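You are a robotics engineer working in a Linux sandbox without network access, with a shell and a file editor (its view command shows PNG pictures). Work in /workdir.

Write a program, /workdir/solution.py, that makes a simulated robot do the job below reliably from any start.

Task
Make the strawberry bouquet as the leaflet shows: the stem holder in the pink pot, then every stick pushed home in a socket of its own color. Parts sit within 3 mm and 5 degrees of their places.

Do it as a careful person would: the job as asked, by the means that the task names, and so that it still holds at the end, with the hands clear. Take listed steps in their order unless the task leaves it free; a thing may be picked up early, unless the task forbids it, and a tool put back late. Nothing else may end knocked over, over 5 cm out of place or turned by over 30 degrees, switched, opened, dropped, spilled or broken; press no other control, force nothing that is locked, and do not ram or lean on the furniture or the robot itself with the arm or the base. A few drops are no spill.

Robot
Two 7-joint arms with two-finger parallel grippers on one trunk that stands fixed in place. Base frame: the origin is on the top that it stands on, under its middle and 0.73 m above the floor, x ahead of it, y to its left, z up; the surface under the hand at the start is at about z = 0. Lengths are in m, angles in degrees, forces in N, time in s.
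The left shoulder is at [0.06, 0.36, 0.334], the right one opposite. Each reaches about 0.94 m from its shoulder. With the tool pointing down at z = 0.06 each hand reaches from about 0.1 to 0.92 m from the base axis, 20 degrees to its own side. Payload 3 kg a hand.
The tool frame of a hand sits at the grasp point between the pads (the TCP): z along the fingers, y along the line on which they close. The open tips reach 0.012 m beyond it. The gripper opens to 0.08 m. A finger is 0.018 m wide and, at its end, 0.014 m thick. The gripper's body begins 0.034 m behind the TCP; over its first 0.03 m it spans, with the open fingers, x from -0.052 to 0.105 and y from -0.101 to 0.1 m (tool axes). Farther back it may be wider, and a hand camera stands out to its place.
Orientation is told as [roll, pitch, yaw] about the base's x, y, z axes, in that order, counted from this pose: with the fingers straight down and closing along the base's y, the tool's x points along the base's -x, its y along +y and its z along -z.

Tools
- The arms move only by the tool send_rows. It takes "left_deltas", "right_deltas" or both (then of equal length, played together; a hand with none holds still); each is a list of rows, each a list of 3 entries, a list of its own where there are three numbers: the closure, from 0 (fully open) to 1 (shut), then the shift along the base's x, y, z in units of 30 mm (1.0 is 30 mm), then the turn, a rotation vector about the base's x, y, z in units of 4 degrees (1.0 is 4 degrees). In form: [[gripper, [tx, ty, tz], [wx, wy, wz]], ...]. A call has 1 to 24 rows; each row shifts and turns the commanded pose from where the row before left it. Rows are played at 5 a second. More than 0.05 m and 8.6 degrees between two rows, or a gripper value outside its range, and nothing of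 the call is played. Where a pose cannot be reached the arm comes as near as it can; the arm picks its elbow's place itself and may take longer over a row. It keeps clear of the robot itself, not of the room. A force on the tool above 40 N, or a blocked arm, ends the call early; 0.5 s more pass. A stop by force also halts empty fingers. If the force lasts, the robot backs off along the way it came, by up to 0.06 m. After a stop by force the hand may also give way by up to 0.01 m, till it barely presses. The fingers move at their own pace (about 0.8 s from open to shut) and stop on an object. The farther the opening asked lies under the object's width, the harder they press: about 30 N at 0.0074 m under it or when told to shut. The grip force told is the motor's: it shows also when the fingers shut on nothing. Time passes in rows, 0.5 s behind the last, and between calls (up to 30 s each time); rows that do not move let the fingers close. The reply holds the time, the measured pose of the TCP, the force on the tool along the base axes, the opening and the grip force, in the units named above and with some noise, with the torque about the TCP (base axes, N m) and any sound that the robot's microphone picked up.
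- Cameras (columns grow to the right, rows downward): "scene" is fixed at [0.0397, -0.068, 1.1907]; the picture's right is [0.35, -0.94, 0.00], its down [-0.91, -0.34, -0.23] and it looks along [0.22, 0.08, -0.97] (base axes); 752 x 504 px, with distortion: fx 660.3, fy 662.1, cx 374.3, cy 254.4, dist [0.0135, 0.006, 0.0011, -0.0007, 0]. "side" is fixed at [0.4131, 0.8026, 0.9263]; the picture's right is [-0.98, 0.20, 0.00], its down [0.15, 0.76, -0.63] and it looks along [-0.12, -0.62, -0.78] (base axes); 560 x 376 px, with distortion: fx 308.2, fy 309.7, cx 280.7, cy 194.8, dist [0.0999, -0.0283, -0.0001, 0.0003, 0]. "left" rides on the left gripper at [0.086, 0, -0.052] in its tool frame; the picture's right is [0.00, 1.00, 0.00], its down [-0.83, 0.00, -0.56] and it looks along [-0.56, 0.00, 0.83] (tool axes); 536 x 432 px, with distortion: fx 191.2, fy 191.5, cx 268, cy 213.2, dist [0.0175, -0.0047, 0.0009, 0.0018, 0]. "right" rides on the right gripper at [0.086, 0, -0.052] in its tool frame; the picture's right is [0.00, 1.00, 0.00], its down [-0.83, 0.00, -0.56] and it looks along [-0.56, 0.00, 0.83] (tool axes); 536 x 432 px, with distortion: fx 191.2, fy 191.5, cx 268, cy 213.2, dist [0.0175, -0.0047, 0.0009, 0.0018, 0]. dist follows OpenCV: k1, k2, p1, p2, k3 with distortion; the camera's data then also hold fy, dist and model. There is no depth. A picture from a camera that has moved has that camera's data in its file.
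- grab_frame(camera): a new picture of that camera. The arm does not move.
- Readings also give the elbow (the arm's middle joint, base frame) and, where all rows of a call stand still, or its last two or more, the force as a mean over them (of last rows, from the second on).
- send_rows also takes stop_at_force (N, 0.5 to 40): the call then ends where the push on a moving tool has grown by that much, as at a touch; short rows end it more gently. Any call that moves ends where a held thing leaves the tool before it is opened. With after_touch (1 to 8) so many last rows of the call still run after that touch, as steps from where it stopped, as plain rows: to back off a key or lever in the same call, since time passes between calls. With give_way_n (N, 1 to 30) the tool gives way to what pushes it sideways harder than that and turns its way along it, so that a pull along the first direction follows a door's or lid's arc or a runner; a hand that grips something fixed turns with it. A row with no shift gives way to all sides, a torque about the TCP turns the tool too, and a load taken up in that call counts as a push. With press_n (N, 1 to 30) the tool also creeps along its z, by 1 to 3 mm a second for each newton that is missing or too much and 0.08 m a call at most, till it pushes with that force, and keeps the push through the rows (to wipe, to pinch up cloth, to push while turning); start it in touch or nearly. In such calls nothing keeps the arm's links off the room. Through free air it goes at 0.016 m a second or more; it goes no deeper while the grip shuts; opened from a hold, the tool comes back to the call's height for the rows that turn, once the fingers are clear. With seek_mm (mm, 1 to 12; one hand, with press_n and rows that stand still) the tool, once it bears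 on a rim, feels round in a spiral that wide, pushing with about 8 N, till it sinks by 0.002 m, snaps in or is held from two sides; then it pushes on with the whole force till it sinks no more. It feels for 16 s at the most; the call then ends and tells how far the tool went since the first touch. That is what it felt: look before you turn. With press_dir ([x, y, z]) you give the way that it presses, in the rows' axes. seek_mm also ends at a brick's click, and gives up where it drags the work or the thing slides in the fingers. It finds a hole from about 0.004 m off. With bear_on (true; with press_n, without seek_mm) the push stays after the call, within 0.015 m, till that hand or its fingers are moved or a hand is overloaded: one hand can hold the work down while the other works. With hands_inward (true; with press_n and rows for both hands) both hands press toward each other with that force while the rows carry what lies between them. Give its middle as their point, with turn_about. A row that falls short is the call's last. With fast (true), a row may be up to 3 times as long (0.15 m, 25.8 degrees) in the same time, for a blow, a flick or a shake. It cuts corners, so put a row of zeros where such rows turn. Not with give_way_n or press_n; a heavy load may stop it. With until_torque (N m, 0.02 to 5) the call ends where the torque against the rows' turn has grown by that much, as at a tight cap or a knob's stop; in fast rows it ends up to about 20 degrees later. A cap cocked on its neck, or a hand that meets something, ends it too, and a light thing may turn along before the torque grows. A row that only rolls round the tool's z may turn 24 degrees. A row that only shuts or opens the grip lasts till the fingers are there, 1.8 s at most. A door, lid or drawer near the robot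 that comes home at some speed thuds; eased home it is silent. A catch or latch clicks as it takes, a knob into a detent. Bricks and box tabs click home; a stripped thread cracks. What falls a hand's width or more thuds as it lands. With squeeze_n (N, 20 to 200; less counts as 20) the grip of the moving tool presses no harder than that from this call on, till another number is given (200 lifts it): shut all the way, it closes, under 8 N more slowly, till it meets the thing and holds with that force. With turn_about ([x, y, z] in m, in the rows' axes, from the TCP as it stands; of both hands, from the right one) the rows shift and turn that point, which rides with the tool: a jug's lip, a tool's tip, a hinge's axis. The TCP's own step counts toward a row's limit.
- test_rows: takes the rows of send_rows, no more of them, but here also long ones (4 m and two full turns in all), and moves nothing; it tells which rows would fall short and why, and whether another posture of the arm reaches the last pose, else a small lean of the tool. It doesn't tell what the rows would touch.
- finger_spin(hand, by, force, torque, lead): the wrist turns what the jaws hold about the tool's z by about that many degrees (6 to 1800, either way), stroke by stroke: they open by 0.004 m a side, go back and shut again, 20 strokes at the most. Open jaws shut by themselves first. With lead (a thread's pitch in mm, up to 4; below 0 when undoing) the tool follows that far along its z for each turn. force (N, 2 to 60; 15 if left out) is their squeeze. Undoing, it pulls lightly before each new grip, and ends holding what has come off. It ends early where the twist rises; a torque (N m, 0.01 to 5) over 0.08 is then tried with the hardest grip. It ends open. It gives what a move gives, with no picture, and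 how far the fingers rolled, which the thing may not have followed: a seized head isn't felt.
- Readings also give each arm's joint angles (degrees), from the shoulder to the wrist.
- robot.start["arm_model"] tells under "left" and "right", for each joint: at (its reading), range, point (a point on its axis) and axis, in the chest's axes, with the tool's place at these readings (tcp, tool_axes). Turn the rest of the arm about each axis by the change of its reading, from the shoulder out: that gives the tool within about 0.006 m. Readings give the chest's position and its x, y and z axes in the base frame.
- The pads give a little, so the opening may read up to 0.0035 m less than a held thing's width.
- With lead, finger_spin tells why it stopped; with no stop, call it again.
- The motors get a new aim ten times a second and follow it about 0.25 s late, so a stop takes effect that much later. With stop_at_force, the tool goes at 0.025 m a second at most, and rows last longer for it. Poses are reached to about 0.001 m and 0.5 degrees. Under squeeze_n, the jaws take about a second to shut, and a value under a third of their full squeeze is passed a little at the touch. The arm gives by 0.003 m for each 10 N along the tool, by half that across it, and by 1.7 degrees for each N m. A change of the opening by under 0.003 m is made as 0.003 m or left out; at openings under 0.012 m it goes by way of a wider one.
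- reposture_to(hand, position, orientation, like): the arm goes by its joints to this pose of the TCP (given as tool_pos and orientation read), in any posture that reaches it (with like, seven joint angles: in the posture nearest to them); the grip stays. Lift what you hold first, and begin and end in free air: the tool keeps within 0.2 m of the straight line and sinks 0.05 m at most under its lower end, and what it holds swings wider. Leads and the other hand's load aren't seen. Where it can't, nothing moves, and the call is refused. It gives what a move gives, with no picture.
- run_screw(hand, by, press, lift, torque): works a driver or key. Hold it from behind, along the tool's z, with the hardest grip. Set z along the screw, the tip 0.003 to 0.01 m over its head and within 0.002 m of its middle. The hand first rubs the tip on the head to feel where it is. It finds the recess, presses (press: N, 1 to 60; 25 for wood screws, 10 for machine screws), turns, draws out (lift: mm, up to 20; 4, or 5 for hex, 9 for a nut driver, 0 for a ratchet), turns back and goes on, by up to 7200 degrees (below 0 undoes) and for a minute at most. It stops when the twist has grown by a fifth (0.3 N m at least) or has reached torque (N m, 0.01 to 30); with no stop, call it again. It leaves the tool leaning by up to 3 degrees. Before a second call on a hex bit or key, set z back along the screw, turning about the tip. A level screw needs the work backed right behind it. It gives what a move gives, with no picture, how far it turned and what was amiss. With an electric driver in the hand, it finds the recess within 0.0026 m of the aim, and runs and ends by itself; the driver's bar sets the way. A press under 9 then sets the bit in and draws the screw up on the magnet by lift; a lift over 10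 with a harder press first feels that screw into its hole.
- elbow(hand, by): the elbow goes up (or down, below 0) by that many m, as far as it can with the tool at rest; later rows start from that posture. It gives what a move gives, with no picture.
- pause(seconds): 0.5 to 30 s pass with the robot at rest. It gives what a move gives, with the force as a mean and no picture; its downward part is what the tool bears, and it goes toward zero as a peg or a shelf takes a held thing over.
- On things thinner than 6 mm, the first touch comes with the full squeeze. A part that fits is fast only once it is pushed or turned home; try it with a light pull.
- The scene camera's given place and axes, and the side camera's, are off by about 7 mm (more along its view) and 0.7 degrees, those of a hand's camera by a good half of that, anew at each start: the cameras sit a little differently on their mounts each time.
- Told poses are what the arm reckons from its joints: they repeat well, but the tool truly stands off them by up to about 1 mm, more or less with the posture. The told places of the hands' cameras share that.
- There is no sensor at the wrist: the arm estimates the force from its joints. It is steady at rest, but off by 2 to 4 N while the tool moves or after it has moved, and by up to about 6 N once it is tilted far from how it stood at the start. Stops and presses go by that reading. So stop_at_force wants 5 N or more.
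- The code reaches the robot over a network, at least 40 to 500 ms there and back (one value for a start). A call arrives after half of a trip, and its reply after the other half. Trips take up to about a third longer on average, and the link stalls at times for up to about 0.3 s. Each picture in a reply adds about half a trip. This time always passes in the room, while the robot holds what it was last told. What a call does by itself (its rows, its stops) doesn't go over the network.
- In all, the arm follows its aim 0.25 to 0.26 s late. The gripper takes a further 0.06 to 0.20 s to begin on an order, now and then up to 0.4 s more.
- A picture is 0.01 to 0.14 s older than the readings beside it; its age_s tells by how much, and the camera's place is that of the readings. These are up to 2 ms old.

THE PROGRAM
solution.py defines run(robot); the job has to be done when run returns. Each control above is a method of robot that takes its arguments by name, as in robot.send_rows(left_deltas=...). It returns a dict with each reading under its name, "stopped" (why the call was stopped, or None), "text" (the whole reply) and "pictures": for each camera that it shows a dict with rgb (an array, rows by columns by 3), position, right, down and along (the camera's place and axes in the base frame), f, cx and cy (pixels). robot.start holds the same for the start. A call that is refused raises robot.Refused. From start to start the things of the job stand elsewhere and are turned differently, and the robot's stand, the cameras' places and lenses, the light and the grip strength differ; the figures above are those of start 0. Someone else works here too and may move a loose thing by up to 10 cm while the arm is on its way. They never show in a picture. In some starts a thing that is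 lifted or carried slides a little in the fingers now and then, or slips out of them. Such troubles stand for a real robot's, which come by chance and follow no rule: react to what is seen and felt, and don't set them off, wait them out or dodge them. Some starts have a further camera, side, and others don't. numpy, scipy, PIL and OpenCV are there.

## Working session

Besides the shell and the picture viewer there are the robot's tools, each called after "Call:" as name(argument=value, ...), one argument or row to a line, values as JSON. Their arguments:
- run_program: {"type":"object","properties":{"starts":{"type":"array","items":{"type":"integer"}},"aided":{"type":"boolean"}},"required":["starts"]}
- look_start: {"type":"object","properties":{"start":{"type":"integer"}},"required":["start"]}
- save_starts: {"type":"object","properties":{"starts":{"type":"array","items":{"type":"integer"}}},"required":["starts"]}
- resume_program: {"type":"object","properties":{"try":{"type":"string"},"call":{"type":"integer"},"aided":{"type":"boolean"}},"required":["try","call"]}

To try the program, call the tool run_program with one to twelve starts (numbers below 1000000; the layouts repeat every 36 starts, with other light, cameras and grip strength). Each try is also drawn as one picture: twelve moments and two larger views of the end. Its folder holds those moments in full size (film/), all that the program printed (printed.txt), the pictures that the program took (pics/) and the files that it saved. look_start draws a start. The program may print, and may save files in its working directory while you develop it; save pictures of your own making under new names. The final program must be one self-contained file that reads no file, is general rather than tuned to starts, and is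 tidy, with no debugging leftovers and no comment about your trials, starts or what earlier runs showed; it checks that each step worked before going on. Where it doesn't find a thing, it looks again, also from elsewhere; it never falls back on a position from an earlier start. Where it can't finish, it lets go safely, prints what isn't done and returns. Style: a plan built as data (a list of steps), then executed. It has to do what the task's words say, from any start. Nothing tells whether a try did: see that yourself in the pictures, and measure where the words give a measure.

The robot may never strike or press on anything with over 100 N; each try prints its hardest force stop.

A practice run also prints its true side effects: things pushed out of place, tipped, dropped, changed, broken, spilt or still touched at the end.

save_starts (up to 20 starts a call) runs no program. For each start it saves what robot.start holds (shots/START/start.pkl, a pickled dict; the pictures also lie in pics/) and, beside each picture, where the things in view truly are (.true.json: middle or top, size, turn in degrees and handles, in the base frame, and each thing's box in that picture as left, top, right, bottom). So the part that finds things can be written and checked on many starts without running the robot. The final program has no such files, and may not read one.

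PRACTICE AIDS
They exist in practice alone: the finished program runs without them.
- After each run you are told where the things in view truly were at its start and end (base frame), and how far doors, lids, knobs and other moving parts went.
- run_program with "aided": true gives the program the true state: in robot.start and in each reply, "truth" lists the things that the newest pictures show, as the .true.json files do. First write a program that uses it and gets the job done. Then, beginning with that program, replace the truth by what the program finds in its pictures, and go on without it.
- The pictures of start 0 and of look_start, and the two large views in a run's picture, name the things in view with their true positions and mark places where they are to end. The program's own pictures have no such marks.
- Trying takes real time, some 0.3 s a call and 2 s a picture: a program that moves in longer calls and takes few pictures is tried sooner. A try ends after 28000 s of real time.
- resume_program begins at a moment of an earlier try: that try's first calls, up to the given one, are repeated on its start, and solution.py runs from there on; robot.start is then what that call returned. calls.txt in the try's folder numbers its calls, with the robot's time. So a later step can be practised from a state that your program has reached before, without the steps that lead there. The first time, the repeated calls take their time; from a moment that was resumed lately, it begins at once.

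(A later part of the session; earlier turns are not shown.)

```bash
cd /workdir && ls -la runs/034_start148 runs/034_start148/pics | head -50; cat runs/034_start148/calls.txt | tr '\n' ';'; free -m; cat /sys/fs/cgroup/memory.max /sys/fs/cgroup/memory.events 2>/dev/null; cat dev/hook.py
```

```text
runs/034_start148:
total 1608
drwxr-xr-x  4 agent agent    4096 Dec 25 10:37 .
drwxr-xr-x 96 agent agent    4096 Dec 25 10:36 ..
-rw-r--r--  1 agent agent     833 Jan  1  1970 calls.txt
drwxr-xr-x  2 agent agent    4096 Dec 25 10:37 film
-rw-r--r--  1 agent agent 1485107 Jan  1  1970 film.png
drwxr-xr-x  2 agent agent    4096 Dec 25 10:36 pics
-rw-r--r--  1 agent agent       0 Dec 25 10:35 printed.txt
-rw-r--r--  1 agent agent  135568 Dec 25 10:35 solution.py

runs/034_start148/pics:
total 5812
drwxr-xr-x 2 agent agent   4096 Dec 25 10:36 .
drwxr-xr-x 4 agent agent   4096 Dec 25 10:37 ..
-rw-r--r-- 1 agent agent    271 Jan  1  1970 000_left.json
-rw-r--r-- 1 agent agent 313516 Jan  1  1970 000_left.png
-rw-r--r-- 1 agent agent    274 Jan  1  1970 000_right.json
-rw-r--r-- 1 agent agent 289500 Jan  1  1970 000_right.png
-rw-r--r-- 1 agent agent    276 Jan  1  1970 000_scene.json
-rw-r--r-- 1 agent agent 610603 Jan  1  1970 000_scene.png
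-rw-r--r-- 1 agent agent    275 Jan  1  1970 000_side.json
-rw-r--r-- 1 agent agent 288088 Jan  1  1970 000_side.png
-rw-r--r-- 1 agent agent    275 Jan  1  1970 005_left.json
-rw-r--r-- 1 agent agent 322400 Jan  1  1970 005_left.png
-rw-r--r-- 1 agent agent    273 Jan  1  1970 008_left.json
-rw-r--r-- 1 agent agent 321562 Jan  1  1970 008_left.png
-rw-r--r-- 1 agent agent    275 Jan  1  1970 010_left.json
-rw-r--r-- 1 agent agent 307606 Jan  1  1970 010_left.png
-rw-r--r-- 1 agent agent    274 Jan  1  1970 012_left.json
-rw-r--r-- 1 agent agent 322386 Jan  1  1970 012_left.png
-rw-r--r-- 1 agent agent    277 Jan  1  1970 015_left.json
-rw-r--r-- 1 agent agent 331614 Jan  1  1970 015_left.png
-rw-r--r-- 1 agent agent    272 Jan  1  1970 018_left.json
-rw-r--r-- 1 agent agent 317094 Jan  1  1970 018_left.png
-rw-r--r-- 1 agent agent    274 Jan  1  1970 021_left.json
-rw-r--r-- 1 agent agent 336037 Jan  1  1970 021_left.png
-rw-r--r-- 1 agent agent    274 Jan  1  1970 026_right.json
-rw-r--r-- 1 agent agent 284870 Jan  1  1970 026_right.png
-rw-r--r-- 1 agent agent    272 Jan  1  1970 030_right.json
-rw-r--r-- 1 agent agent 273649 Jan  1  1970 030_right.png
-rw-r--r-- 1 agent agent    274 Jan  1  1970 033_right.json
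-rw-r--r-- 1 agent agent 285808 Jan  1  1970 033_right.png
-rw-r--r-- 1 agent agent    269 Jan  1  1970 035_right.json
-rw-r--r-- 1 agent agent 299317 Jan  1  1970 035_right.png
-rw-r--r-- 1 agent agent    275 Jan  1  1970 038_right.json
-rw-r--r-- 1 agent agent 316272 Jan  1  1970 038_right.png
-rw-r--r-- 1 agent agent    275 Jan  1  1970 041_right.json
-rw-r--r-- 1 agent agent 303383 Jan  1  1970 041_right.png
-rw-r--r-- 1 agent agent    270 Jan  1  1970 045_right.json
1 3.1 s reposture_to;2 5.5 s reposture_to;3 8.4 s reposture_to;4 8.7 s grab_frame;5 10.9 s reposture_to;6 11.2 s grab_frame;7 13.3 s reposture_to;8 13.7 s grab_frame;9 15.7 s reposture_to;10 16.0 s grab_frame;11 18.6 s reposture_to;12 19.0 s grab_frame;13 21.2 s reposture_to;14 21.5 s grab_frame;15 23.1 s reposture_to;16 25.1 s reposture_to;17 25.5 s grab_frame;18 28.2 s reposture_to;19 30.8 s reposture_to;20 33.1 s reposture_to;21 33.4 s grab_frame;22 35.0 s reposture_to;23 37.6 s reposture_to;24 38.0 s grab_frame;25 40.3 s reposture_to;26 40.6 s grab_frame;27 43.3 s reposture_to;28 43.7 s grab_frame;29 45.5 s reposture_to;30 45.8 s grab_frame;31 47.3 s reposture_to;32 49.1 s reposture_to;33 49.4 s grab_frame;34 51.0 s reposture_to;35 53.2 s reposture_to;36 53.6 s grab_frame;37 56.0 s reposture_to;38 58.2 s reposture_to;               total        used        free      shared  buff/cache   available
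Mem:            3984         363        3505          13         349        3621
Swap:              0           0           0


# ======== development hook (not part of the final program)
import pickle as _pk, time as _tm, traceback as _tb
_run = run
_L = dict(calls=[], events=[], pics=0, truth=None, t=0)
def _say(*a): print('%d' % _L['t'], *a, flush=True)
def _r(v, n=1): return str((np.round(np.asarray(v, float), n) + 0).tolist()).replace(' ', '').replace('0.', '.' if n > 1 else '0.')
class _Rec:
    def __init__(s, robot): s._robot = robot; s.start = robot.start; s.Refused = robot.Refused
    def __getattr__(s, name):
        def f(**kw):
            r = getattr(s._robot, name)(**kw)
            keep = {k: v for k, v in r.items() if k != 'pictures'}
            if name == 'grab_frame':
                _L['pics'] += 1; _L['truth'] = r.get('truth')
                keep['pictures'] = {c: {k: v for k, v in p.items() if k != 'rgb'} for c, p in r['pictures'].items()}
            _L['t'] = r.get('time_s', _L['t']); _L['calls'].append((name, kw, keep))
            return r
        return f
def _true(thing, frame=None):
    if not _L['truth']: return ''
    t = thing.at(thing.frame if frame is None else frame)
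    if t.kind:
        c = [x for x in _L['truth'] if x['name'].startswith(t.kind.name)]
        if not c: return 'true ?'
        d = [t.tip + t.axis * x['size'][2] / 2 - x['centre'] for x in c]; i = int(np.argmin(norm(np.array(d))))
        return 'err %s tilt %.0f' % (_r(d[i] * 1e3), np.degrees(np.arccos(t.axis[2])) - c[i]['tilt']) if norm(d[i]) < .05 else 'true ?'
    c = [x for x in _L['truth'] if x['name'] == ('stem holder' if len(t.solids) > 1 else 'pink pot')]
    return 'err %s' % _r((t.position + t.axis * c[0]['size'][2] / 2 - c[0]['centre']) * 1e3) if c else 'true ?'
def _name(t): return t.kind.colour if t.kind else 'holder' if len(t.solids) > 1 else 'pot'
def _thing(t): return dict(name=_name(t), frame=t.frame, hinge=t.hinge, leeway=t.leeway, racked=getattr(t, 'racked', 0), socket=getattr(t, 'socket', None))
def _view(v): return dict(pic=v.pic, told=v.told, cam=v.camera.frame, green=v.green, shaded=v.shaded, wobble=v.wobble.frame, open=cv2.imencode('.png', (v.open > .5).astype('u1'))[1])
def _wrap(cls, name):
    def deco(g):
        f = getattr(cls, name); setattr(cls, name, lambda self, *a, **k: g(f, self, *a, **k))
    return deco
@_wrap(Workplace, 'look')
def _(f, s, *a, **k):
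    v = f(s, *a, **k); v.pic = _L['pics']; v.green = v.camera.green; return v
def _ev(t, v): return 'ev %.2f %s' % (evidence(t, v), _r([*support(t, [v], .5), coloured(t, v)] if t.kind else [], 2))
@_wrap(Workplace, 'call')
def _(f, s, c, **k):
    r = f(s, c, **k)
    if r and 'force' not in r: _say('   stop:', r[:150]); _L['events'].append(dict(what='stop', call=c, args=k, calls=len(_L['calls']), text=r))
    return r
@_wrap(Workplace, 'survey')
def _(f, s):
    n = _L['pics']
    try: f(s)
    except Setback: raise
    except Exception: print('BUG', _tb.format_exc()); raise
    T = s.table
    _say('SURVEY pics %d-%d' % (n + 1, _L['pics']), 'sticks', len(T.sticks), 'loose', sum(not x.standing for x in T.sticks), 'planted', sum(x.socket is not None for x in T.sticks), 'seated', T.seated)
    _L['events'].append(dict(what='survey', pics=(n + 1, _L['pics']), calls=len(_L['calls']), cams={h: (s.cameras[h].frame, s.cameras[h].green) for h in HANDS}, held=[h.held and _thing(h.held) for h in s.hands.values()], walls=(T.right, T.left, T.front), pot=T.pot.frame, holder=T.holder and T.holder.frame, racks=[r.frame for r in T.racks], leaflet=T.leaflet.frame, sticks=[(KINDS.index(x.kind), x.frame, x.racked, x.socket) for x in T.sticks]))
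@_wrap(Workplace, 'spot')
def _(f, s, t, view, *g, **k):
    if 'play' in k: return f(s, t, view, *g, **k)
    b = t.at(g[0][0]) if g else t; r = f(s, t, view, *g, **k); x = r or b; V = s.shown(t, view, x)
    _say('    see#%d' % view.pic, _name(t), '' if r else 'NOT SEEN', _ev(x, V), 'd', _r((x.position - b.position) * 1e3), '%.0fdeg' % (angle_between(x.axis, b.axis) / DEG), _true(x))
    _L['events'].append(dict(what='find', before=_thing(b), after=_thing(x), ok=bool(r), views=[_view(V)], truth=_L['truth'])); return r
@_wrap(Workplace, 'stands')
def _(f, s, t, view):
    b = t.at(t.frame); V = s.shown(t, view); r = f(s, t, view)
    _say('    stands#%d' % view.pic, r, _ev(t, V), 'lean %.1f' % (angle_between(t.axis, b.axis) / DEG), 'roll %.1f' % ((offset(s.table.home(t.socket), t.frame)[1] @ t.axis / DEG + 90) % 180 - 90) if t.kind.flat else '', _true(t))
    _L['events'].append(dict(what='find', before=_thing(b), after=_thing(t), ok=bool(r), views=[_view(V)], truth=_L['truth'])); return r
@_wrap(Workplace, 'refit_hold')
def _(f, s, h, view, re, *g):
    b = h.held; tool = h.tool; t, V = f(s, h, view, re, *g)
    _say('    hold#%d' % view.pic, 'was %.2f' % evidence(b, V), _ev(t, V), *(('at', _r(t.position * 1e3), 'tip', _r(t.tip * 1e3 if t.kind else t.axis * 57), _true(t, tool @ t.frame)) if len(re) > 3 else ()), *(('dtip', _r((t.tip - b.tip) * 1e3), 'TIP' if shows_tip(V, t) else '') if t.kind else ()))
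    _L['events'].append(dict(what='hold', before=_thing(b), after=_thing(t), views=[_view(V)], tool=tool, truth=_L['truth'])); return t, V
@_wrap(Job, 'take_aim')
def _(f, s, w, far):
    r = f(s, w, far); m = r[0].frame @ SOCKETS[w.socket][1]; d = w.hand.load.tip - m[:3, 3]; x = unit(across(w.hand.tool[:3, 0], m[:3, 2]))
    if not far: _say('    off', _r(np.array([d @ x, d @ np.cross(m[:3, 2], x), d @ m[:3, 2]]) * 1e3), 'ang %.1f' % (angle_between(w.hand.load.axis, m[:3, 2]) / DEG))
    return r
@_wrap(Job, 'ease')
def _(f, s, h, goal, *a, **k):
    r = f(s, h, goal, *a, **k)
    if r: _say('    touch short %.1f' % (r * 1e3))
    return r
def _grasp(what, w, t): _say(what, w.hand.name, _name(t), _r(t.position, 3), 'set', _r(w.grasp.settings / GRASP_UNITS, 0).replace('.0', ''), 'cost %.1f' % w.cost, 'exit', w.exit and len(w.exit), 'call', len(_L['calls']))
@_wrap(Job, 'pick')
def _(f, s, w):
    _grasp('  PICK', w, w.thing); return f(s, w)
@_wrap(Job, 'go_in')
def _(f, s, w, seen):
    if not w.exit: _grasp('  TAKE', w, w.thing)
    return f(s, w, seen)
@_wrap(Job, 'shut')
def _(f, s, w, *a):
    r = f(s, w, *a); _say('    shut %.1f of %.1f' % (w.hand.opening * 1e3, w.grasp.width * 1e3), 'grips', s.readings['left_grip_force'], s.readings['right_grip_force']); return r
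@_wrap(Job, 'drag')
def _(f, s, w):
    _say('DRAG', w.hand.name, _name(w.thing), _r(w.thing.position, 3), 'by', _r(w.exit[0], 3), 'z', _r(w.tool[:3, 2], 2), 'cost %.1f' % w.cost, 'call', len(_L['calls'])); return f(s, w)
@_wrap(Planner, 'draw_pot')
def _(f, s, *a):
    w = f(s, *a)
    if w: _say('DRAW', w.hand.name, _r(w.thing.position, 3), 'by', _r(w.exit[0], 3), 'at', _r(w.tool[:3, 3] - w.thing.position, 3), 'cost %.1f' % w.cost, 'call', len(_L['calls']))
    return w
@_wrap(Job, 'insert')
def _(f, s, w):
    _say('  INSERT', w.hand.name, w.socket, 'cost %.1f' % w.cost, 'call', len(_L['calls'])); return f(s, w)
@_wrap(Job, 'leave_standing')
def _(f, s, h, t):
    if h.held: _L['events'].append(dict(what='release', hand=h.name, thing=_thing(h.load)))
    else: _say('    REGRIP %.1f' % (h.opening * 1e3))
    return f(s, h, t)
@_wrap(Job, 'set_down')
def _(f, s, w, t):
    _say('  SET DOWN', _r(t[:3, 3], 3), 'call', len(_L['calls'])); return f(s, w, t)
@_wrap(Job, 'release')
def _(f, s, h, *a):
    if h.held: _L['events'].append(dict(what='release', hand=h.name, thing=_thing(h.load)))
    return f(s, h, *a)
_wt = work_through
def work_through(*a):
    try: return _wt(*a)
    except Setback: raise
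    except Exception: print('BUG', _tb.format_exc()); raise
def run(robot):
    import sys, io
    out, t0 = sys.stdout, _tm.process_time()
    sys.stdout = log = io.StringIO()
    try: _run(_Rec(robot))
    except Exception: print(_tb.format_exc())
    finally: sys.stdout = out
    text = log.getvalue(); open('log.txt', 'w').write(text)
    _pk.dump(dict(start={k: v for k, v in robot.start.items()}, **_L), open('rec.pkl', 'wb'))
    lines = text.splitlines()
    print('\n'.join(l[:110] for l in lines if l[:1].isalpha())[-600:]); print('t %.0f cpu %.0f calls %d pics %d' % (_L['t'], _tm.process_time() - t0, len(_L['calls']), _L['pics']))
```

```bash
cd /workdir && cat src/f_motion.py src/g_work.py
```

```text
# ---------------------------------------------------------------------------- keeping clear

POLE = np.vstack([balls(np.linspace([0, 0, 0.1], [-0.17, 0, 0.8], 24), 0.028),
                  balls(np.linspace([-0.08, 0, 0.065], [0.06, 0, 0.065], 8), 0.042), balls([0, 0, 0.02], 0.055)])
LINK_MARGIN = 12 * MM


class Clearance:
    """Tells how clear one arm, with what it holds, stays of the table's things and the other arm."""

    def __init__(self, arm, table, things, opening, other_arm, held=None):
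        self.arm, self.table, self.opening, self.held = arm, table, opening, held
        self.things = things
        self.other_arm, self.bulky = other_arm, np.vstack([POLE, other_arm])
        self.tree = cKDTree(things[:, :3])

    def near(self, points, reach):
        low, high = points.reshape(-1, 3).min(0) - reach, points.reshape(-1, 3).max(0) + reach
        things = np.vstack([self.things, self.bulky])
        return things[((things[:, :3] > low - things[:, 3:]) & (things[:, :3] < high + things[:, 3:])).all(1)]

    def to_things(self, some):
        distance, index = self.tree.query(some[..., :3], k=2, distance_upper_bound=some[..., 3].max() + 0.07)
        radius = np.append(self.things[:, 3], 0)[index]
        return np.minimum((distance - radius).min(-1) - some[..., 3], 0.05).min(-1)

    def to_points(self, points):
        return self.to_things(np.concatenate([points, 0 * points[..., :1]], -1))

    def hand(self, tools, opening, way_in=0.0, shut_to=None):
        """Gaps of the fingers and of the gripper's body."""
        corners = place(tools, both_fingers(FINGER_CORNERS, opening)), place(tools, BODY_CORNERS)
        gaps = hand_gaps(tools, opening, self.near(np.concatenate(corners, 1), 0.04 + way_in), way_in, shut_to)
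        return [np.minimum(gap, self.table.fixed_gap(points).min(1)) for gap, points in zip(gaps, corners)]

    def load(self, tools):
        """Gap of the held thing."""
        if self.held is None:
            return np.ones(len(tools))
        held = place_balls(tools, self.held)
        fixed = (self.table.fixed_gap(held[..., :3]) - held[..., 3]).min(-1)
        return np.minimum(np.minimum(self.to_things(held), ball_gap(held, self.bulky)), fixed)

    def links(self, postures):
        """Gap of the arm's links, less the margin that they need."""
        frames = self.arm.frames(postures)
        links = self.arm.link_balls(frames)
        moving = links[:, LINK_OF_BALL >= 2]
        hand = place_balls(frames[:, 7], BODY_BALLS[::2] if self.held is None
                           else np.vstack([BODY_BALLS[::2], self.held[::3]]))
        trunk = np.concatenate([links[:, LINK_OF_BALL <= 1], np.broadcast_to(self.arm.foot, (len(links), 3, 4))], 1)
        return np.min([self.to_things(moving), ball_gap(moving, self.bulky), ball_gap(hand, self.other_arm),
                       (self.table.fixed_gap(moving[..., :3]) - moving[..., 3]).min(-1),
                       ball_gap(links[:, -9:], trunk) - 7 * MM, ball_gap(hand, trunk),
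                       ball_gap(hand, links[:, 9:17])], 0) - LINK_MARGIN

    def free(self, postures):
        """The least of all gaps, for postures in free air."""
        tools = self.arm.tool(postures)
        return np.min([*self.hand(tools, self.opening), self.load(tools), self.links(postures) + LINK_MARGIN], 0)

    def postures_for(self, tools, near=None, step=8 * DEG, most=3):
        """Clear postures for the tool poses, a few for each: (index of the pose, posture, cost)."""
        index, postures = self.arm.solve(tools, step)
        cost = self.arm.strain(postures)
        if near is not None:
            cost = cost + 0.05 * ((postures - near) ** 2).sum(1)
        order = np.lexsort((cost, index))
        index, postures, cost = index[order], postures[order], cost[order]
        rank = np.arange(len(index)) - np.searchsorted(index, index)
        keep = np.zeros(len(index), bool)
        for ranks in ((0, 2, 4), range(6, 16, 2), range(16, 60, 2)):
            enough = np.bincount(index[keep], minlength=len(tools)) >= most
            tried = np.nonzero(np.isin(rank, ranks) & ~enough[index])[0]
            if len(tried):
                gap = self.links(postures[tried])
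                keep[tried] = gap > 0
                cost[tried] += np.exp(-np.maximum(gap, 0) / 0.01)
        return index[keep], postures[keep], cost[keep]

    def route(self, start, goal):
        """Waypoints, the goal last, between which the joints can move evenly; None if none are found."""
        ends = np.array([start, goal])
        end_gaps = self.free(ends)

        def passable(a, b):
            coarse = np.linspace(a, b, 5)
            postures = np.linspace(b, a, int(self.arm.apart(coarse[1:], coarse[:-1]).sum() / 0.015) + 2, endpoint=False)
            for some in (postures[::5], postures):
                away = self.arm.apart(some[:, None], ends)
                needed = (end_gaps - 0.2 * np.abs(end_gaps) - MM + 6 * margin * away).min(1)
                if (self.free(some) < np.minimum(needed, margin)).any():
                    return False
            return True

        for margin, attempts in ((0.022, 120), (0.012, 300), (0.006, 500)):
            path = [start, goal] if passable(start, goal) else self.search(ends, passable, attempts)
            if path:
                short = [0]
                while short[-1] < len(path) - 1:
                    short.append(next(j for j in range(len(path) - 1, short[-1], -1)
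                                      if j == short[-1] + 1 or passable(path[short[-1]], path[j])))
                return [path[j] for j in short[1:]]
        return None

    def search(self, ends, passable, attempts):
        """Grows paths from both ends, first by straight moves of the hand and then at random, until two meet."""
        paths, outward = [[[end]] for end in ends], np.sign(self.arm.shoulder[1])
        low, high = self.arm.low + np.array([6, 6, 6, 56, 6, 6, 6]) * DEG, self.arm.high - 6 * DEG
        escapes = [(side, self.arm.follow(ends[side], shifted(self.arm.tool(ends[side]), np.array(shift)), step=0.03))
                   for shift in ((0, 0, 0.06), (0, 0, 0.13), (0.06, 0, 0.1), (0.15, 0, 0.12), (0.1, 0.1 * outward, 0.1))
                   for side in (0, 1)]
        aims = [(side, trail[-1]) for side, trail in escapes if trail is not None] + [(0, rest_posture(self.arm))]
        for attempt in range(attempts):
            if attempt < len(aims):
                side, aim = aims[attempt]
            else:
                side = attempt % 2
                aim = paths[side][RANDOM.integers(len(paths[side]))][-1]
                aim = aim + RANDOM.choice([0, 0.2]) * (rest_posture(self.arm) - aim)
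                aim = np.clip(aim + RANDOM.normal(0, RANDOM.uniform(0.05, 0.4), 7), low, high)
            own, other = (sorted(some, key=lambda path: norm(path[-1] - aim))[:2] for some in (paths[side], paths[1 - side]))
            grown = next((path + [aim] for path in own if passable(path[-1], aim)), None)
            if grown:
                paths[side].append(grown)
                met = next((path for path in other if passable(aim, path[-1])), None)
                if met:
                    return (grown + met[::-1])[::1 - 2 * side]
        return None


def rest_posture(arm):
    """Hand high above the arm's own side, and the shoulder turned so that it leaves most room for the other arm."""
    return np.array([50, -5, -47, 92, 0, 95, 5] if arm.name == "right" else [-50, -5, 60, 92, 0, 95, 10]) * DEG


# ---------------------------------------------------------------------------- driving the robot

EMPTY = 1.2 * MM  # the opening under which the fingers have nothing between them


class Hand:
    """One arm of the robot: its pose, its grip and its camera."""

    def __init__(self, driver, name):
        self.driver, self.name = driver, name
        self.arm = Arm(name, driver.robot.start)
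        self.closure = 1 - self.opening / FULL_OPENING
        self.held = None  # the thing in the fingers, with its frame in the tool's
        self.confirmed = 0  # how many measurements in a row have found it where it was

    def reading(self, key):
        return np.array(self.driver.readings[f"{self.name}_{key}"], float)

    @property
    def tool(self):
        turn = Rotation.from_euler("xyz", self.reading("orientation"), degrees=True)
        return pose(self.reading("tool_pos"), turn.as_matrix() @ TOOL_DOWN)

    @property
    def posture(self):
        return self.reading("joint angles") * DEG * self.arm.sense

    @property
    def opening(self):
        return float(self.reading("opening"))

    @property
    def load(self):
        """The held thing, in the base frame."""
        return self.held.at(self.tool @ self.held.frame)

    def take(self, thing, frame):
        """Notes that the fingers have closed on the thing, which has this frame in the tool's."""
        self.held, self.confirmed = Stick(thing.kind, frame) if thing.kind else make_holder(frame), -1
        self.held.hinge = invert(frame) @ pose(axes=axes_from(frame[:3, 2], np.cross(EY, frame[:3, 2])))
        self.held.leeway = leeway([2, 1, 2], [3, 5, 0.2 if thing.kind else 3])

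    def balls(self):
        own = self.arm.balls(self.posture, self.opening)
        return own if self.held is None else np.vstack([own, self.load.balls()])

    def send(self, rows, **options):
        rows = [[float(np.clip(self.closure, 0, 1)), (shift / 0.03).tolist(), (turn / (4 * DEG)).tolist()]
                for shift, turn in rows]
        return self.driver.call("send_rows", **{f"{self.name}_deltas": rows}, **options)

    def move(self, goal, step=0.015, **options):
        """A straight move.  Returns why it stopped early, or None."""
        shift, turn = offset(self.tool, goal)
        count = int(np.ceil(max(norm(shift) / step, norm(turn) / (5 * DEG), 1)))
        for first in range(0, count, 24):
            stopped = self.send([(shift / count, turn / count)] * min(24, count - first), **options)
            if stopped:
                return stopped
        return "refused: out of reach" if norm(self.tool[:3, 3] - goal[:3, 3]) > 9 * MM else None

    def grip(self, opening, squeeze=200):
        if opening == 0 or abs(opening - self.opening) > 1.5 * MM:
            self.closure = 1 - opening / FULL_OPENING
            for _ in range(2):
                if not self.send([(np.zeros(3), np.zeros(3))], squeeze_n=squeeze):
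                    break

    def swing(self, posture):
        """An even move of the joints, in parts short enough to stay near a straight line."""
        start = self.posture
        for parts in range(1, 12):
            steps = np.linspace(start, posture, 8 * parts + 1)
            points = self.arm.tool(steps)[:, :3, 3]
            arcs = np.array([points[8 * i:8 * i + 9] for i in range(parts)])
            bulge = norm(arcs - np.linspace(arcs[:, 0], arcs[:, -1], 9, axis=1)).max()
            dip = (arcs[:, [0, -1], 2].min(1) - arcs[..., 2].min(1)).max()
            if bulge < 0.08 and dip < 0.025 and np.abs(posture - start).max() < parts * 100 * DEG:
                break
        for target in steps[8::8]:
            tool = self.arm.tool(target)
            turn = Rotation.from_matrix(tool[:3, :3] @ TOOL_DOWN).as_euler("xyz", degrees=True)
            stopped = self.driver.call("reposture_to", hand=self.name, position=tool[:3, 3].tolist(),
                                       orientation=turn.tolist(), like=(target / DEG * self.arm.sense).tolist())
            if stopped:
                return stopped
            if self.arm.apart(self.posture, target) > 0.05:
                return "the arm took another posture"
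        return None


# Where each hand's camera stands in a survey: x, y and which way it is turned.
STATIONS = {"left": [(0.42, 0.53, -10), (0.28, 0.49, 20), (0.27, 0.31, 0), (0.42, 0.30, -50), (0.41, 0.12, -80),
                     (0.24, 0.14, -30), (0.34, 0.0, 30)],
            "right": [(0.42, -0.40, 10), (0.27, -0.38, 0), (0.24, -0.20, 25), (0.42, -0.20, 60), (0.41, -0.01, 90),
                      (0.22, -0.04, 40), (0.35, 0.08, -20)]}
SURVEY_HEIGHT = 0.295
SEEN = 0.25  # the evidence from which on a thing counts as seen


def aimed_cameras(spots, target, yaws):
    """Tool poses that put the camera on the spots, looking at the target."""
    along = unit(target - spots)
    down = unit(across(heading(yaws), along))
    return pose(spots, np.stack([np.cross(down, along), down, along], -1)) @ invert(CAMERA_MOUNT)


def backdrop(eyes, points):
    """Where the lines of sight through the points meet the table's top; far away if they don't."""
    rays = unit(points - eyes)
    return eyes + rays * eyes[..., 2:] / np.maximum(-rays[..., 2:], 0.01)


def held_up(hand, reason):
    """A move that the robot refused has touched nothing."""
    return (Detour if reason.startswith("refused") else Setback)(f"the {hand.name} hand was held up ({reason})")


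def best_fit(trials, reaches):
    """Fits each thing to its picture.  Returns the one borne out best, the first being favoured, and its evidence."""
    rated = []
    for thing, view in trials:
        fit([thing], [view], reaches)
        rated.append((thing, evidence(thing, view)))
    return max(rated, key=lambda pair: pair[1] * (1.15 if pair is rated[0] else 1))


def jostled(frame):
    """The frame, and the same a little off in each direction."""
    return [frame, *shifted(frame, np.vstack([np.eye(3), -np.eye(3)]) * 6 * MM)]


class Workplace:
    """The robot, together with what it knows of the table."""

    def __init__(self, robot):
        self.robot, self.readings, self.knocks = robot, robot.start, 0
        self.hands = {name: Hand(self, name) for name in HANDS}
        self.cameras = {name: Camera() for name in HANDS}
        self.table = Table(*green_extent([View(picture, Camera()) for picture in robot.start["pictures"].values()]))

    def call(self, control, **arguments):
        try:
            self.readings = getattr(self.robot, control)(**arguments)
        except self.robot.Refused as refusal:
            return f"refused: {refusal}"
        for hand in self.hands.values():
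            if hand.held and (hand.opening < EMPTY or f"({hand.name} hand): the held thing left" in str(self.readings["stopped"])):
                hand.held, hand.closure = None, 1 - hand.opening / FULL_OPENING
                raise Setback(f"the {hand.name} hand has lost its load")
        return self.readings["stopped"]

    def other(self, hand):
        return self.hands[OTHER[hand.name]]

    def clearance(self, hand, things=None):
        return Clearance(hand.arm, self.table, self.table.obstacles() if things is None else things, hand.opening,
                         self.other(hand).balls(), hand.held and hand.held.balls())

    def travel(self, hand, posture, things=None):
        if hand.arm.apart(hand.posture, posture) < 8 * MM:
            return
        route = self.clearance(hand, things).route(hand.posture, posture)
        if route is None:
            raise Detour(f"the {hand.name} hand has no clear way")
        for waypoint in route:
            stopped = hand.swing(waypoint)
            if stopped:
                self.knocks += "force" in stopped
                raise held_up(hand, stopped)

    def park(self, hand, things=None):
        self.travel(hand, rest_posture(hand.arm), things)

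    def go_to_any(self, hand, tools, costs, things=None):
        """Goes to the cheapest of the tool poses that is in free air and can be reached.  Tells if there was one."""
        clear = self.clearance(hand, things)
        roomy = np.nonzero(np.min([*clear.hand(tools, hand.opening), clear.load(tools)], 0) > 12 * MM)[0]
        index, postures, strain = clear.postures_for(tools[roomy], hand.posture, 10 * DEG, 1)
        for posture in postures[np.argsort(0.5 * strain + costs[roomy[index]])[:12:4]]:
            with suppress(Detour):
                self.travel(hand, posture, things)
                return True
        return False

    def look(self, hand, without=None):
        """A picture from the hand's camera, less its own gripper; its place is reckoned from the tool's."""
        view = View(self.robot.grab_frame(camera=hand.name)["pictures"][hand.name], self.cameras[hand.name])
        view.told = hand.tool @ CAMERA_MOUNT
        view.hide_gripper(hand.tool, hand.opening)
        loads = [some.load.balls() for some in self.hands.values() if some.held and some is not without]
        view.bodies = np.vstack([POLE, self.other(hand).arm.balls(self.other(hand).posture, self.other(hand).opening),
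                                 hand.balls()[:15], *loads])
        return view

    def look_from(self, hand, spot, target, yaw, things):
        """A picture from the nearest viewpoint that can be reached, or None."""
        toward_middle = -np.sign(spot[1])
        changes = grid([0, -0.04, 0.04], np.array([0, 0.05, 0.1]) * toward_middle, [0, 0.03, 0.06, 0.1, 0.15, 0.2],
                       np.array([0, -25, 25, -55, 55, -90, 90]) * DEG)
        tools = aimed_cameras(spot + changes[:, :3], target, yaw + changes[:, 3])
        if not self.go_to_any(hand, tools, 15 * norm(changes[:, :3]) + 0.5 * np.abs(changes[:, 3]), things):
            return None
        view = self.look(hand)
        view.paint_balls(view.open, view.bodies, MM)
        return view

    def survey(self):
        """Looks over the whole table, from places that differ a little each time, and models it anew."""
        things, views = np.vstack([self.table.obstacles(), self.table.unseen()]), []
        for hand in sorted(self.hands.values(), key=lambda hand: hand.held is not None):
            self.park(hand)
        for hand in self.hands.values():
            for x, y, yaw in STATIONS[hand.name] + RANDOM.uniform(-1, 1, (7, 3)) * [0.02, 0.02, 20]:
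                target = self.table.middle + [x, y, 0]
                views.append(self.look_from(hand, target + EZ * SURVEY_HEIGHT, target, yaw * DEG, things))
            self.park(hand, things)
        in_hand = [hand.held for hand in self.hands.values() if hand.held]
        self.table = read_table(list(filter(None, views)), in_hand, self.table)

    def shown(self, thing, view, twin=None):
        """The picture, less the parts where the robot or other things hide this one."""
        return view.clear_for(twin or thing, np.vstack([self.table.obstacles(thing), view.bodies]))

    def stands(self, stick, view):
        """Fits a stick that was just pushed home to the picture, and tells if it leans no more than its socket allows."""
        view, upright = self.shown(stick, view), stick.axis
        fit([stick], [view], (7, 4, 2.5, 1.5))
        return evidence(stick, view) > SEEN and angle_between(stick.axis, upright) < 6 * DEG

    def spot(self, thing, view, guesses=(), play=None, needed=SEEN):
        """A twin of the thing where the picture shows it, near its frame or the guessed ones; or None.

        An arm's told pose is off by a little, differently in each posture, so a hand is steered by
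        where its own camera shows a thing from close by.
        """
        play = play or (([3, 3, 2.5], [2, 2, 4]) if thing.kind else ([3, 3, 1], [0.2, 0.2, 2]))
        trials = [thing.at(frame).loosened(leeway(*play)) for frame in list(guesses) or [thing.frame]]
        best, borne_out = best_fit([(trial, self.shown(thing, view, trial)) for trial in trials], (7, 4, 2.5, 1.5))
        return best if borne_out > needed else None

    def spot_in_pot(self, view):
        """The seated holder as the picture shows it, going by the pot's rim, which the sticks hide least."""
        pot, holder = self.table.pot, self.table.holder
        seen = self.spot(pot, view, needed=0.2)
        if seen is None or norm(seen.position - pot.position) > 8 * MM:
            raise Setback("the pot is not where it was seen")
        shift = self.spot(pot, view, play=(1, 0.2), needed=-1).position - pot.position
        return self.spot(holder, view, [shifted(holder.frame, shift)], (0.5, [0.2, 0.2, 1.2]), needed=-1)

    def refit_hold(self, hand, view, reaches, guesses=()):
        """The held thing fitted to the picture, and the picture with its place told in the tool's frame."""
        view = view.relative_to(hand.tool)
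        return best_fit([(hand.held.at(frame), view) for frame in list(guesses) or [hand.held.frame]], reaches)[0], view

    def measure_hold(self, hand):
        """Finds out where the held stick's tip is, by looking at it before bare table."""
        things = np.vstack([self.table.obstacles(), POLE, *(some.arm.foot for some in self.hands.values())])
        clear = Clearance(None, self.table, things, 0, things[:0])
        for attempt in range(4):
            scale = RANDOM.uniform(min(attempt / 3, 0.6), 1, (600, 1))
            shifts, turns = (RANDOM.normal(0, size, (600, 3)) * scale for size in (0.1, 0.5))
            tools = pose(hand.tool[:3, 3] + shifts, Rotation.from_rotvec(turns).as_matrix() @ hand.tool[:3, :3])
            eyes = place(tools, CAMERA_MOUNT[None, :3, 3])
            ground = backdrop(eyes, place(tools, np.linspace(hand.held.position, hand.held.tip, 4)[1:]))
            room = clear.to_points(np.linspace(0.7 * eyes + 0.3 * ground, ground, 16, axis=2))
            bare = ((unit(ground - eyes)[:, -1, 2] < -0.55) & (room[:, -1] > 0.025) & self.table.inside(ground[:, -1], 0.1)
                    & (ground[:, -1, 0] > 0.15) & (tools[:, 2, 3] < 0.55))
            costs = 10 * norm(shifts) + 2 * norm(turns) - 20 * room.sum(1)
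            if bare.any() and self.go_to_any(hand, tools[bare], costs[bare]):
                view = self.look(hand)
                view.shaded = True
                trial, view = self.refit_hold(hand, view, (10, 6, 3, 2, 1.5), jostled(hand.held.frame))
                if evidence(trial, view) > SEEN and coloured(trial, view) > 0.45 and shows_tip(view, trial):
                    hand.confirmed = hand.confirmed + 1 if norm(trial.tip - hand.held.tip) < 2.5 * MM else 0
                    hand.held.frame = trial.frame
                    return
        raise Setback(f"the stick in the {hand.name} hand cannot be made out")

    def has_slid(self, hand, view, by_tip):
        trial, view = self.refit_hold(hand, view, (4, 2.5, 1.5))
        gain = evidence(trial, view) - evidence(hand.held, view)
        return (hand.confirmed < 2 and norm(trial.tip - hand.held.tip) > 2.2 * MM
                and gain > (0.02 if by_tip and shows_tip(view, trial) else 0.1))
```

```bash
cd /workdir && cat src/d_view.py
```

```text
# ---------------------------------------------------------------------------- pictures

# Colours as log-chroma (rose, blue) relative to the table's green, and their spreads.
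COLOURS = {"table": (0, 0, 0.035, 0.07), "leaf": (-0.30, -0.35, 0.12, 0.14), "white": (0.18, 0.07, 0.04, 0.06),
           "gold": (0.15, -0.50, 0.055, 0.25), "wood": (0.30, -0.22, 0.04, 0.11), "pink": (0.42, 0.16, 0.07, 0.06),
           "rose": (0.74, 0.28, 0.14, 0.08), "red": (1.25, 0.03, 0.30, 0.14)}
SHADE = {name: index for index, name in enumerate(COLOURS)}
PALETTE = np.array(list(COLOURS.values()), np.float32)
ROSES = np.arange(-0.27, 0.05, 0.01)  # where a camera may show the table's green


def colour_shares(tones):
    """From (..., rose, blue, log brightness), the likelihood of each of the colours."""
    grain = (1.5 * np.exp(-tones[..., 2:])) ** 2
    misfit = sum((tones[..., i:i + 1] - PALETTE[:, i]) ** 2 / (PALETTE[:, i + 2] ** 2 + grain) for i in (0, 1))
    likely = 1 / (1 + misfit / 6) ** 4
    return likely / (likely.sum(-1, keepdims=True) + 0.01)


def sample(image, pixels):
    """The image between its pixels; zero outside."""
    flat = np.clip(pixels.reshape(-1, 2), -9, 9999).astype(np.float32)
    rows = np.resize(flat, (len(flat) // 1024 + 1, 1024, 2)) if len(flat) else np.zeros((1, 1, 2), np.float32)
    values = cv2.remap(image, rows, None, cv2.INTER_LINEAR).reshape((-1,) + image.shape[2:])
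    return values[:len(flat)].reshape(pixels.shape[:-1] + image.shape[2:])


def ridge(middle, one_side, other_side, shaded=False):
    """How much a spot looks like a pale thin line between its two neighbours; a shaded line may be the darker."""
    one, two = middle - one_side, middle - other_side
    peak = np.where(one * two > 0, np.sign(one) * np.minimum(np.abs(one), np.abs(two)), 0)
    to_white = PALETTE[SHADE["white"], :2] - (one_side + other_side)[..., :2] / 2
    paler = (peak[..., :2] * to_white).sum(-1) / (norm(to_white) + 0.05)
    return np.maximum(np.maximum(peak[..., 2], (-0.5 if shaded else 0.3) * peak[..., 2]) + 3 * paler, 0)


class Camera(Thing):
    """Its frame is the correction to its told place; it also remembers how it shows the table's green."""

    def __init__(self):
        super().__init__(pose(), leeway([3, 3, 6], 0.4))
        self.green, self.counts = np.array([-0.13, -0.14], np.float32), np.zeros(len(ROSES) - 1)

    def balance(self, tones):
        """Counts the tones from the table's colour: the greenest of those that this camera has often shown."""
        some = tones[::4, ::4].reshape(-1, 3)
        some = some[some[:, 2] > 3.8, :2]
        self.counts += np.histogram(some[:, 0], ROSES)[0]
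        rose = ROSES[1 + np.argmax(ndimage.gaussian_filter1d(self.counts, 1) * np.exp(-ROSES[1:] / 0.05))]
        for _ in range(3):
            near = some[(np.abs(some - [rose, self.green[1]]) < [0.06, 0.16]).all(1)]
            self.green = ((near.sum(0) + 300 * self.green) / (len(near) + 300)).astype(np.float32)
        tones[..., :2] -= self.green


def camera_frame(picture):
    axes = np.array([picture[key] for key in ("right", "down", "along")]).T
    return pose(picture["position"], Rotation.from_matrix(axes).as_matrix())


class View:
    """A picture, freed of distortion, and where it was taken from."""

    def __init__(self, picture, camera):
        self.camera, self.wobble = camera, Thing(pose(), leeway(0.6, 0.08))
        self.told = camera_frame(picture)
        self.bodies = np.zeros((0, 4))  # balls of the robot and of its load at that moment
        self.shaded = False  # whether shafts may lie in a shadow that misses the ground behind them
        self.focus = np.array([picture["f"], picture.get("fy", picture["f"])])
        self.centre = np.array([picture["cx"], picture["cy"]])
        self.lens = np.array([[self.focus[0], 0, self.centre[0]], [0, self.focus[1], self.centre[1]], [0, 0, 1]])
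        rgb = np.asarray(picture["rgb"], np.float32)
        maps = cv2.initUndistortRectifyMap(self.lens, np.array(picture.get("dist", np.zeros(5)), float), None,
                                           self.lens, rgb.shape[1::-1], cv2.CV_32FC1)
        rgb = cv2.GaussianBlur(cv2.remap(rgb, *maps, cv2.INTER_CUBIC), (0, 0), 0.7)
        red, green, blue = np.moveaxis(np.log(np.maximum(rgb, 0) + 4), -1, 0)
        self.tones = np.dstack([red - green + (blue - green) / 3, blue - green, (red + green + blue) / 3])
        camera.balance(self.tones)
        self.open = cv2.erode(cv2.remap(np.ones(rgb.shape[:2], np.float32), *maps, cv2.INTER_NEAREST),
                              np.ones((5, 5)), borderValue=0)

    @property
    def frame(self):
        return self.told @ self.camera.frame @ self.wobble.frame

    @cached_property
    def shares(self):
        return colour_shares(self.tones)

    @cached_property
    def ridges(self):
        def moved(step):
            return cv2.warpAffine(self.tones, np.column_stack([np.eye(2), step]), self.open.shape[::-1])
        steps = [width * heading(angle)[:2] for width in (3, 6) for angle in np.arange(4) * np.pi / 4]
        strength = np.max([ridge(self.tones, moved(step), moved(-step)) for step in steps], 0)
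        return cv2.GaussianBlur(cv2.dilate(np.minimum(strength / 0.25, 1).astype(np.float32), np.ones((2, 2))), (0, 0), 1)

    def project(self, points):
        """Pixels and depths of points; those behind the camera land far outside the picture."""
        frame = self.frame
        local = (points - frame[:3, 3]) @ frame[:3, :3]
        depth = np.maximum(local[..., 2], 1e-4)
        return local[..., :2] / depth[..., None] * self.focus + self.centre, depth

    def paint(self, mask, points, grow=0):
        """Clears the mask where the convex body spanned by the points is seen."""
        pixels, depth = self.project(points)
        if (depth > 0.01).sum() > 2:
            hull = cv2.convexHull(np.round(pixels[depth > 0.01]).astype(np.int32))
            cv2.fillConvexPoly(mask, hull, 0)
            if grow:
                cv2.polylines(mask, [hull], True, 0, 2 * grow)

    def paint_balls(self, mask, some, grow=0.0):
        octagon = rings([(1, 0)], 8)
        for ball in some[self.project(some[:, :3])[1] > some[:, 3] + 0.01]:
            self.paint(mask, ball[:3] + octagon @ axes_from(ball[:3] - self.frame[:3, 3]).T * (ball[3] + grow) * 1.08)

    def hide_gripper(self, tool, opening):
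        for points in both_fingers(FINGER_CORNERS, opening).reshape(-1, 8, 3):
            self.paint(self.open, place(tool, points), 4)
        self.open[int(self.project(place(tool, np.array([[21, 0, -34]]) * MM))[0][0, 1]) - 8:] = 0

    def relative_to(self, frame):
        """The same picture, with its place told in another frame."""
        twin = copy.copy(self)
        twin.told = invert(frame) @ self.told
        return twin

    def clear_for(self, thing, others):
        """The same picture, less the parts where other balls come before the thing."""
        twin, own = copy.copy(self), thing.balls()
        (pixels, depth), (own_pixels, own_depth) = self.project(others[:, :3]), self.project(own[:, :3])
        apart = (norm(pixels[:, None] - own_pixels) / self.focus[0] - (others[:, 3] / depth)[:, None] - own[:, 3] / own_depth)
        before = ((apart < 0.04) & (depth[:, None] < own_depth)).any(1)
        twin.open = self.open.copy()
        twin.paint_balls(twin.open, others[before], 0.5 * MM)
        return twin


def fuse(views, points, look, masks=None, doubt=0.3):
    """The mean of look(view, pixels) over the views that show the points; near views count more."""
    total, count = 0, doubt
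    for view, mask in zip(views, masks or [view.open for view in views]):
        pixels, _ = view.project(points)
        weight = sample(mask, pixels) / (1 + (norm(points - view.frame[:3, 3]) / 0.45) ** 4)
        values = look(view, pixels)
        weight = weight.reshape(weight.shape + (1,) * (values.ndim - weight.ndim))
        total, count = total + weight * values, count + weight
    return total / count


# ---------------------------------------------------------------------------- fitting things to pictures

def outline(view, thing, solid, spacing=4.0):
    """Points on the solid's outline, in the thing's frame, and the outward normals in the picture."""
    pixels, depth = view.project(place(thing.frame, solid.points))
    if depth.min() < 0.02 or (pixels.min(0) > view.open.shape[::-1]).any() or (pixels.max(0) < 0).any():
        return np.zeros((0, 3)), np.zeros((0, 2))
    hull = cv2.convexHull(pixels.astype(np.float32), returnPoints=False)[:, 0]
    after = np.roll(hull, -1)
    sides = pixels[after] - pixels[hull]
    ends = np.cumsum(norm(sides))
    count = int(np.clip(ends[-1] / spacing, 8, 80))
    along = (np.arange(count) + 0.5) * ends[-1] / count
    side = np.searchsorted(ends, along)
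    share = (1 - (ends[side] - along) / norm(sides)[side])[:, None]
    share = share / depth[after[side], None] / (share / depth[after[side], None] + (1 - share) / depth[hull[side], None])
    points = solid.points[hull[side]] * (1 - share) + solid.points[after[side]] * share
    return points, unit(sides[side])[:, ::-1] * [1, -1]


def best_offsets(strength, steps, reach):
    """Where each row of responses peaks, and how much it is to be trusted."""
    peak = np.argmax(strength * np.exp(-0.5 * (steps / reach) ** 2), 1)
    near = np.abs(steps - steps[peak, None]) < 2.1
    top = (strength * near).max(1, keepdims=True)
    weights = np.maximum(strength - 0.4 * top, 0) * near + 1e-9
    return (weights * steps).sum(1) / weights.sum(1), top[:, 0] ** 2 / (top[:, 0] ** 2 + 0.1 ** 2)


def find_edges(view, pixels, normals, shades, reach):
    """Looks along the normals for the place where the colour ends."""
    steps = np.arange(-int(1.5 * reach) - 4, int(1.5 * reach) + 5.0)
    spots = pixels[:, None] + normals[:, None] * steps[:, None]
    tones = sample(view.tones, spots)
    inside = np.take_along_axis(colour_shares(tones), shades[:, None, None], 2)[..., 0]
    change = norm((tones[:, 4:-2] - tones[:, 2:-4]) * [2.5, 1.5, 0.7])
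    ends = np.maximum(inside[:, :-6] + inside[:, 1:-5] - inside[:, 5:-1] - inside[:, 6:], 0) / 2
    shown = sample(view.open, spots)
    return best_offsets(change * ends * shown[:, :-6] * shown[:, 6:], steps[3:-3], reach)


def shaft_strength(view, spots, sideways):
    tones = sample(view.tones, np.array([spots, spots + sideways, spots - sideways]))
    return ridge(*tones, view.shaded) * sample(view.open, spots)


@dataclass
class Sightings:
    """Points of a thing, and how far off along their normals a picture shows them."""
    points: np.ndarray
    normals: np.ndarray
    offsets: np.ndarray
    trust: np.ndarray
    weight: float = 1.0
    swell: float = 1e-3  # how far all the offsets may be off together


def sight_outlines(view, thing, reach):
    outlines = [outline(view, thing, solid) for solid in thing.solids]
    points, normals = (np.vstack(part) for part in zip(*outlines))
    shades = np.repeat([SHADE[solid.colour] for solid in thing.solids], [len(part) for part, _ in outlines])
    pixels, _ = view.project(place(thing.frame, points))
    per_mm = MM * view.focus[0] / norm(thing.position - view.frame[:3, 3])
    return Sightings(points, normals, *find_edges(view, pixels, normals, shades, reach),
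                     min(1, per_mm ** -2), 0.2 + 0.3 * per_mm)


def sight_shaft(view, stick, reach):
    """Sightings of the shaft's middle line and, where it ends before green, of its tip."""
    points, eye = np.outer(-span(*stick.shaft, 4 * MM), EZ), (invert(stick.frame) @ view.frame)[:3, 3]
    pixels, depth = view.project(place(stick.frame, points))
    length = norm(pixels[-1] - pixels[0])
    if depth.min() < 0.02 or length < 10:
        return []
    along = (pixels[-1] - pixels[0]) / length
    normal = along[::-1] * [1, -1]
    sideways = (1.2 * SHAFT_RADIUS * view.focus[0] / depth + 2)[:, None, None] * normal
    steps = np.arange(-int(1.5 * reach) - 1, int(1.5 * reach) + 1.1, 0.5)
    offsets, trust = best_offsets(shaft_strength(view, pixels[:, None] + normal * steps[:, None], sideways), steps, reach)
    bare = np.nonzero((eye[2] < 0) | (norm(across(eye, unit(points[:-1] - eye))) > 18 * MM))[0]  # not behind the head
    found = [Sightings(points[bare], np.tile(normal, (len(bare), 1)), offsets[bare], trust[bare],
                       min(3, 1.5 * length / len(points)))]
    if not stick.standing:
        steps = np.arange(-int(3 * reach) - 5, int(3 * reach) + 6.0)
        spots = pixels[-1] + along * steps[:, None] + normal * np.median(offsets[-5:-1])
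        line = shaft_strength(view, spots, sideways[-1])
        drop = np.maximum(line[2:-4] - line[4:-2], 0) * np.maximum(1 - 2 * line[6:] / (line[:-6] + 1e-6), 0)
        around = np.array([spots[6:], spots[3:-3] + sideways[-1], spots[3:-3] - sideways[-1]])
        drop *= (colour_shares(sample(view.tones, around))[..., :2].sum(-1) * sample(view.open, around)).min(0)
        found.append(Sightings(points[-1:], along[None], *best_offsets(1.5 * drop[None], steps[3:-3], 2 * reach), 5))
    return found


def sight(view, thing, reach):
    return [sight_outlines(view, thing, reach)] + (sight_shaft(view, thing, reach) if thing.shaft else [])


def support(thing, views, unseen=0.0):
    """The shares of its outline, and of its shaft, that the pictures bear out; unseen where they show too little."""
    found, expected = np.full(2, 4.0 * unseen), np.full(2, 4.0)
    for view in views:
        for part, seen in enumerate(sight(view, thing, 2)[:2]):
            shown = sample(view.open, view.project(place(thing.frame, seen.points))[0]).sum()
            hidden = 0.5 * unseen * (len(seen.points) - shown)
            expected[part] += shown + hidden
            found[part] += seen.trust @ np.exp(-(seen.offsets / (1.2 + seen.swell, 0.8)[part]) ** 2) + unseen * hidden
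    return found / expected


def coloured(stick, view):
    """The share of its head that shows in its colour; a half where the picture shows too little."""
    pixels, _ = view.project(place(stick.frame, stick.core))
    shown, tones = sample(view.open, pixels), sample(view.tones, pixels)
    if stick.kind.colour != "white":  # glare has no colour
        shown = shown * (tones[:, 2] < 5.4)
    if not stick.kind.flat:  # seen from its shaft's side, a berry hides behind its leaves
        shown = shown * np.clip(1.6 + 2.4 * unit(view.frame[:3, 3] - stick.position) @ stick.axis, 0, 1) ** 3
    return (colour_shares(tones)[:, SHADE[stick.kind.colour]] @ shown + 1) / (shown.sum() + 2)


def evidence(thing, view):
    """From 0 to 1, how well the picture bears out the thing's pose, as far as it shows the place."""
    outline_share, shaft_share = support(thing, [view], unseen=0.5)
    if not thing.kind:
        return outline_share
    return (2 * outline_share + shaft_share) / 3 * min(1, 2 * coloured(thing, view)) * min(1, shaft_share / 0.2) ** 2


def shows_tip(view, stick):
    return any(tip.trust[0] > 0.4 and abs(tip.offsets[0]) < 1 for tip in sight_shaft(view, stick, 2)[1:])


def nearest_views(views, point, count=9):
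    return sorted(views, key=lambda view: norm(view.frame[:3, 3] - point))[:count]


def slopes_of(view, thing, seen):
    """How the sighted points move along their normals with a twist of the thing and of the camera."""
    in_camera = invert(view.frame) @ thing.frame
    local = place(in_camera, seen.points)
    pull = seen.normals * view.focus / local[:, 2:]
    pull = np.column_stack([pull, -(pull * local[:, :2]).sum(1) / local[:, 2]])
    own, lens = pull @ (in_camera @ thing.hinge)[:3, :3], -np.hstack([pull, np.cross(local, pull)])
    levers = place(invert(thing.hinge), seen.points)
    return {thing: np.hstack([own, np.cross(levers, own)]), view.camera: lens, view.wobble: lens}


def fit(things, views, reaches=(5, 3, 2, 1.5), loose=None, freedom=1.0):
    """Moves the loose ones among things, cameras and wobbles until the outlines match the pictures."""
    loose = list(things) if loose is None else loose
    first = [item.frame for item in loose]
    block = {item: np.arange(6) + 6 * i for i, item in enumerate(loose)}
    stiffness = np.concatenate([item.leeway * freedom for item in loose]) ** -2.0
    twists = np.zeros(len(stiffness))
    for reach in reaches:
        terms = []
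        for view, thing in itertools.product(views, things):
            for seen in sight(view, thing, reach):
                if seen.trust.sum() > 0.1:
                    slopes = {item: slope for item, slope in slopes_of(view, thing, seen).items() if item in block}
                    terms.append((np.concatenate([block[item] for item in slopes]), np.hstack(list(slopes.values())),
                                  seen.offsets, seen.trust * seen.weight, seen.swell))
        step = np.zeros(len(twists))
        for scale in (reach, reach / 2, reach / 3):
            matrix, vector = np.diag(stiffness), -stiffness * twists
            for columns, slope, offsets, trust, swell in terms:
                weight = trust / (1 + ((offsets - slope @ step[columns]) / max(scale, 0.6)) ** 2)
                weighted = (slope - weight @ slope / (weight.sum() + swell ** -2)).T * weight
                matrix[np.ix_(columns, columns)] += weighted @ slope
                vector[columns] += weighted @ offsets
            step = np.linalg.solve(matrix, vector)
        twists += step
        for item, frame in zip(loose, first):
            item.frame = twisted(frame @ item.hinge, twists[block[item]]) @ invert(item.hinge)
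```

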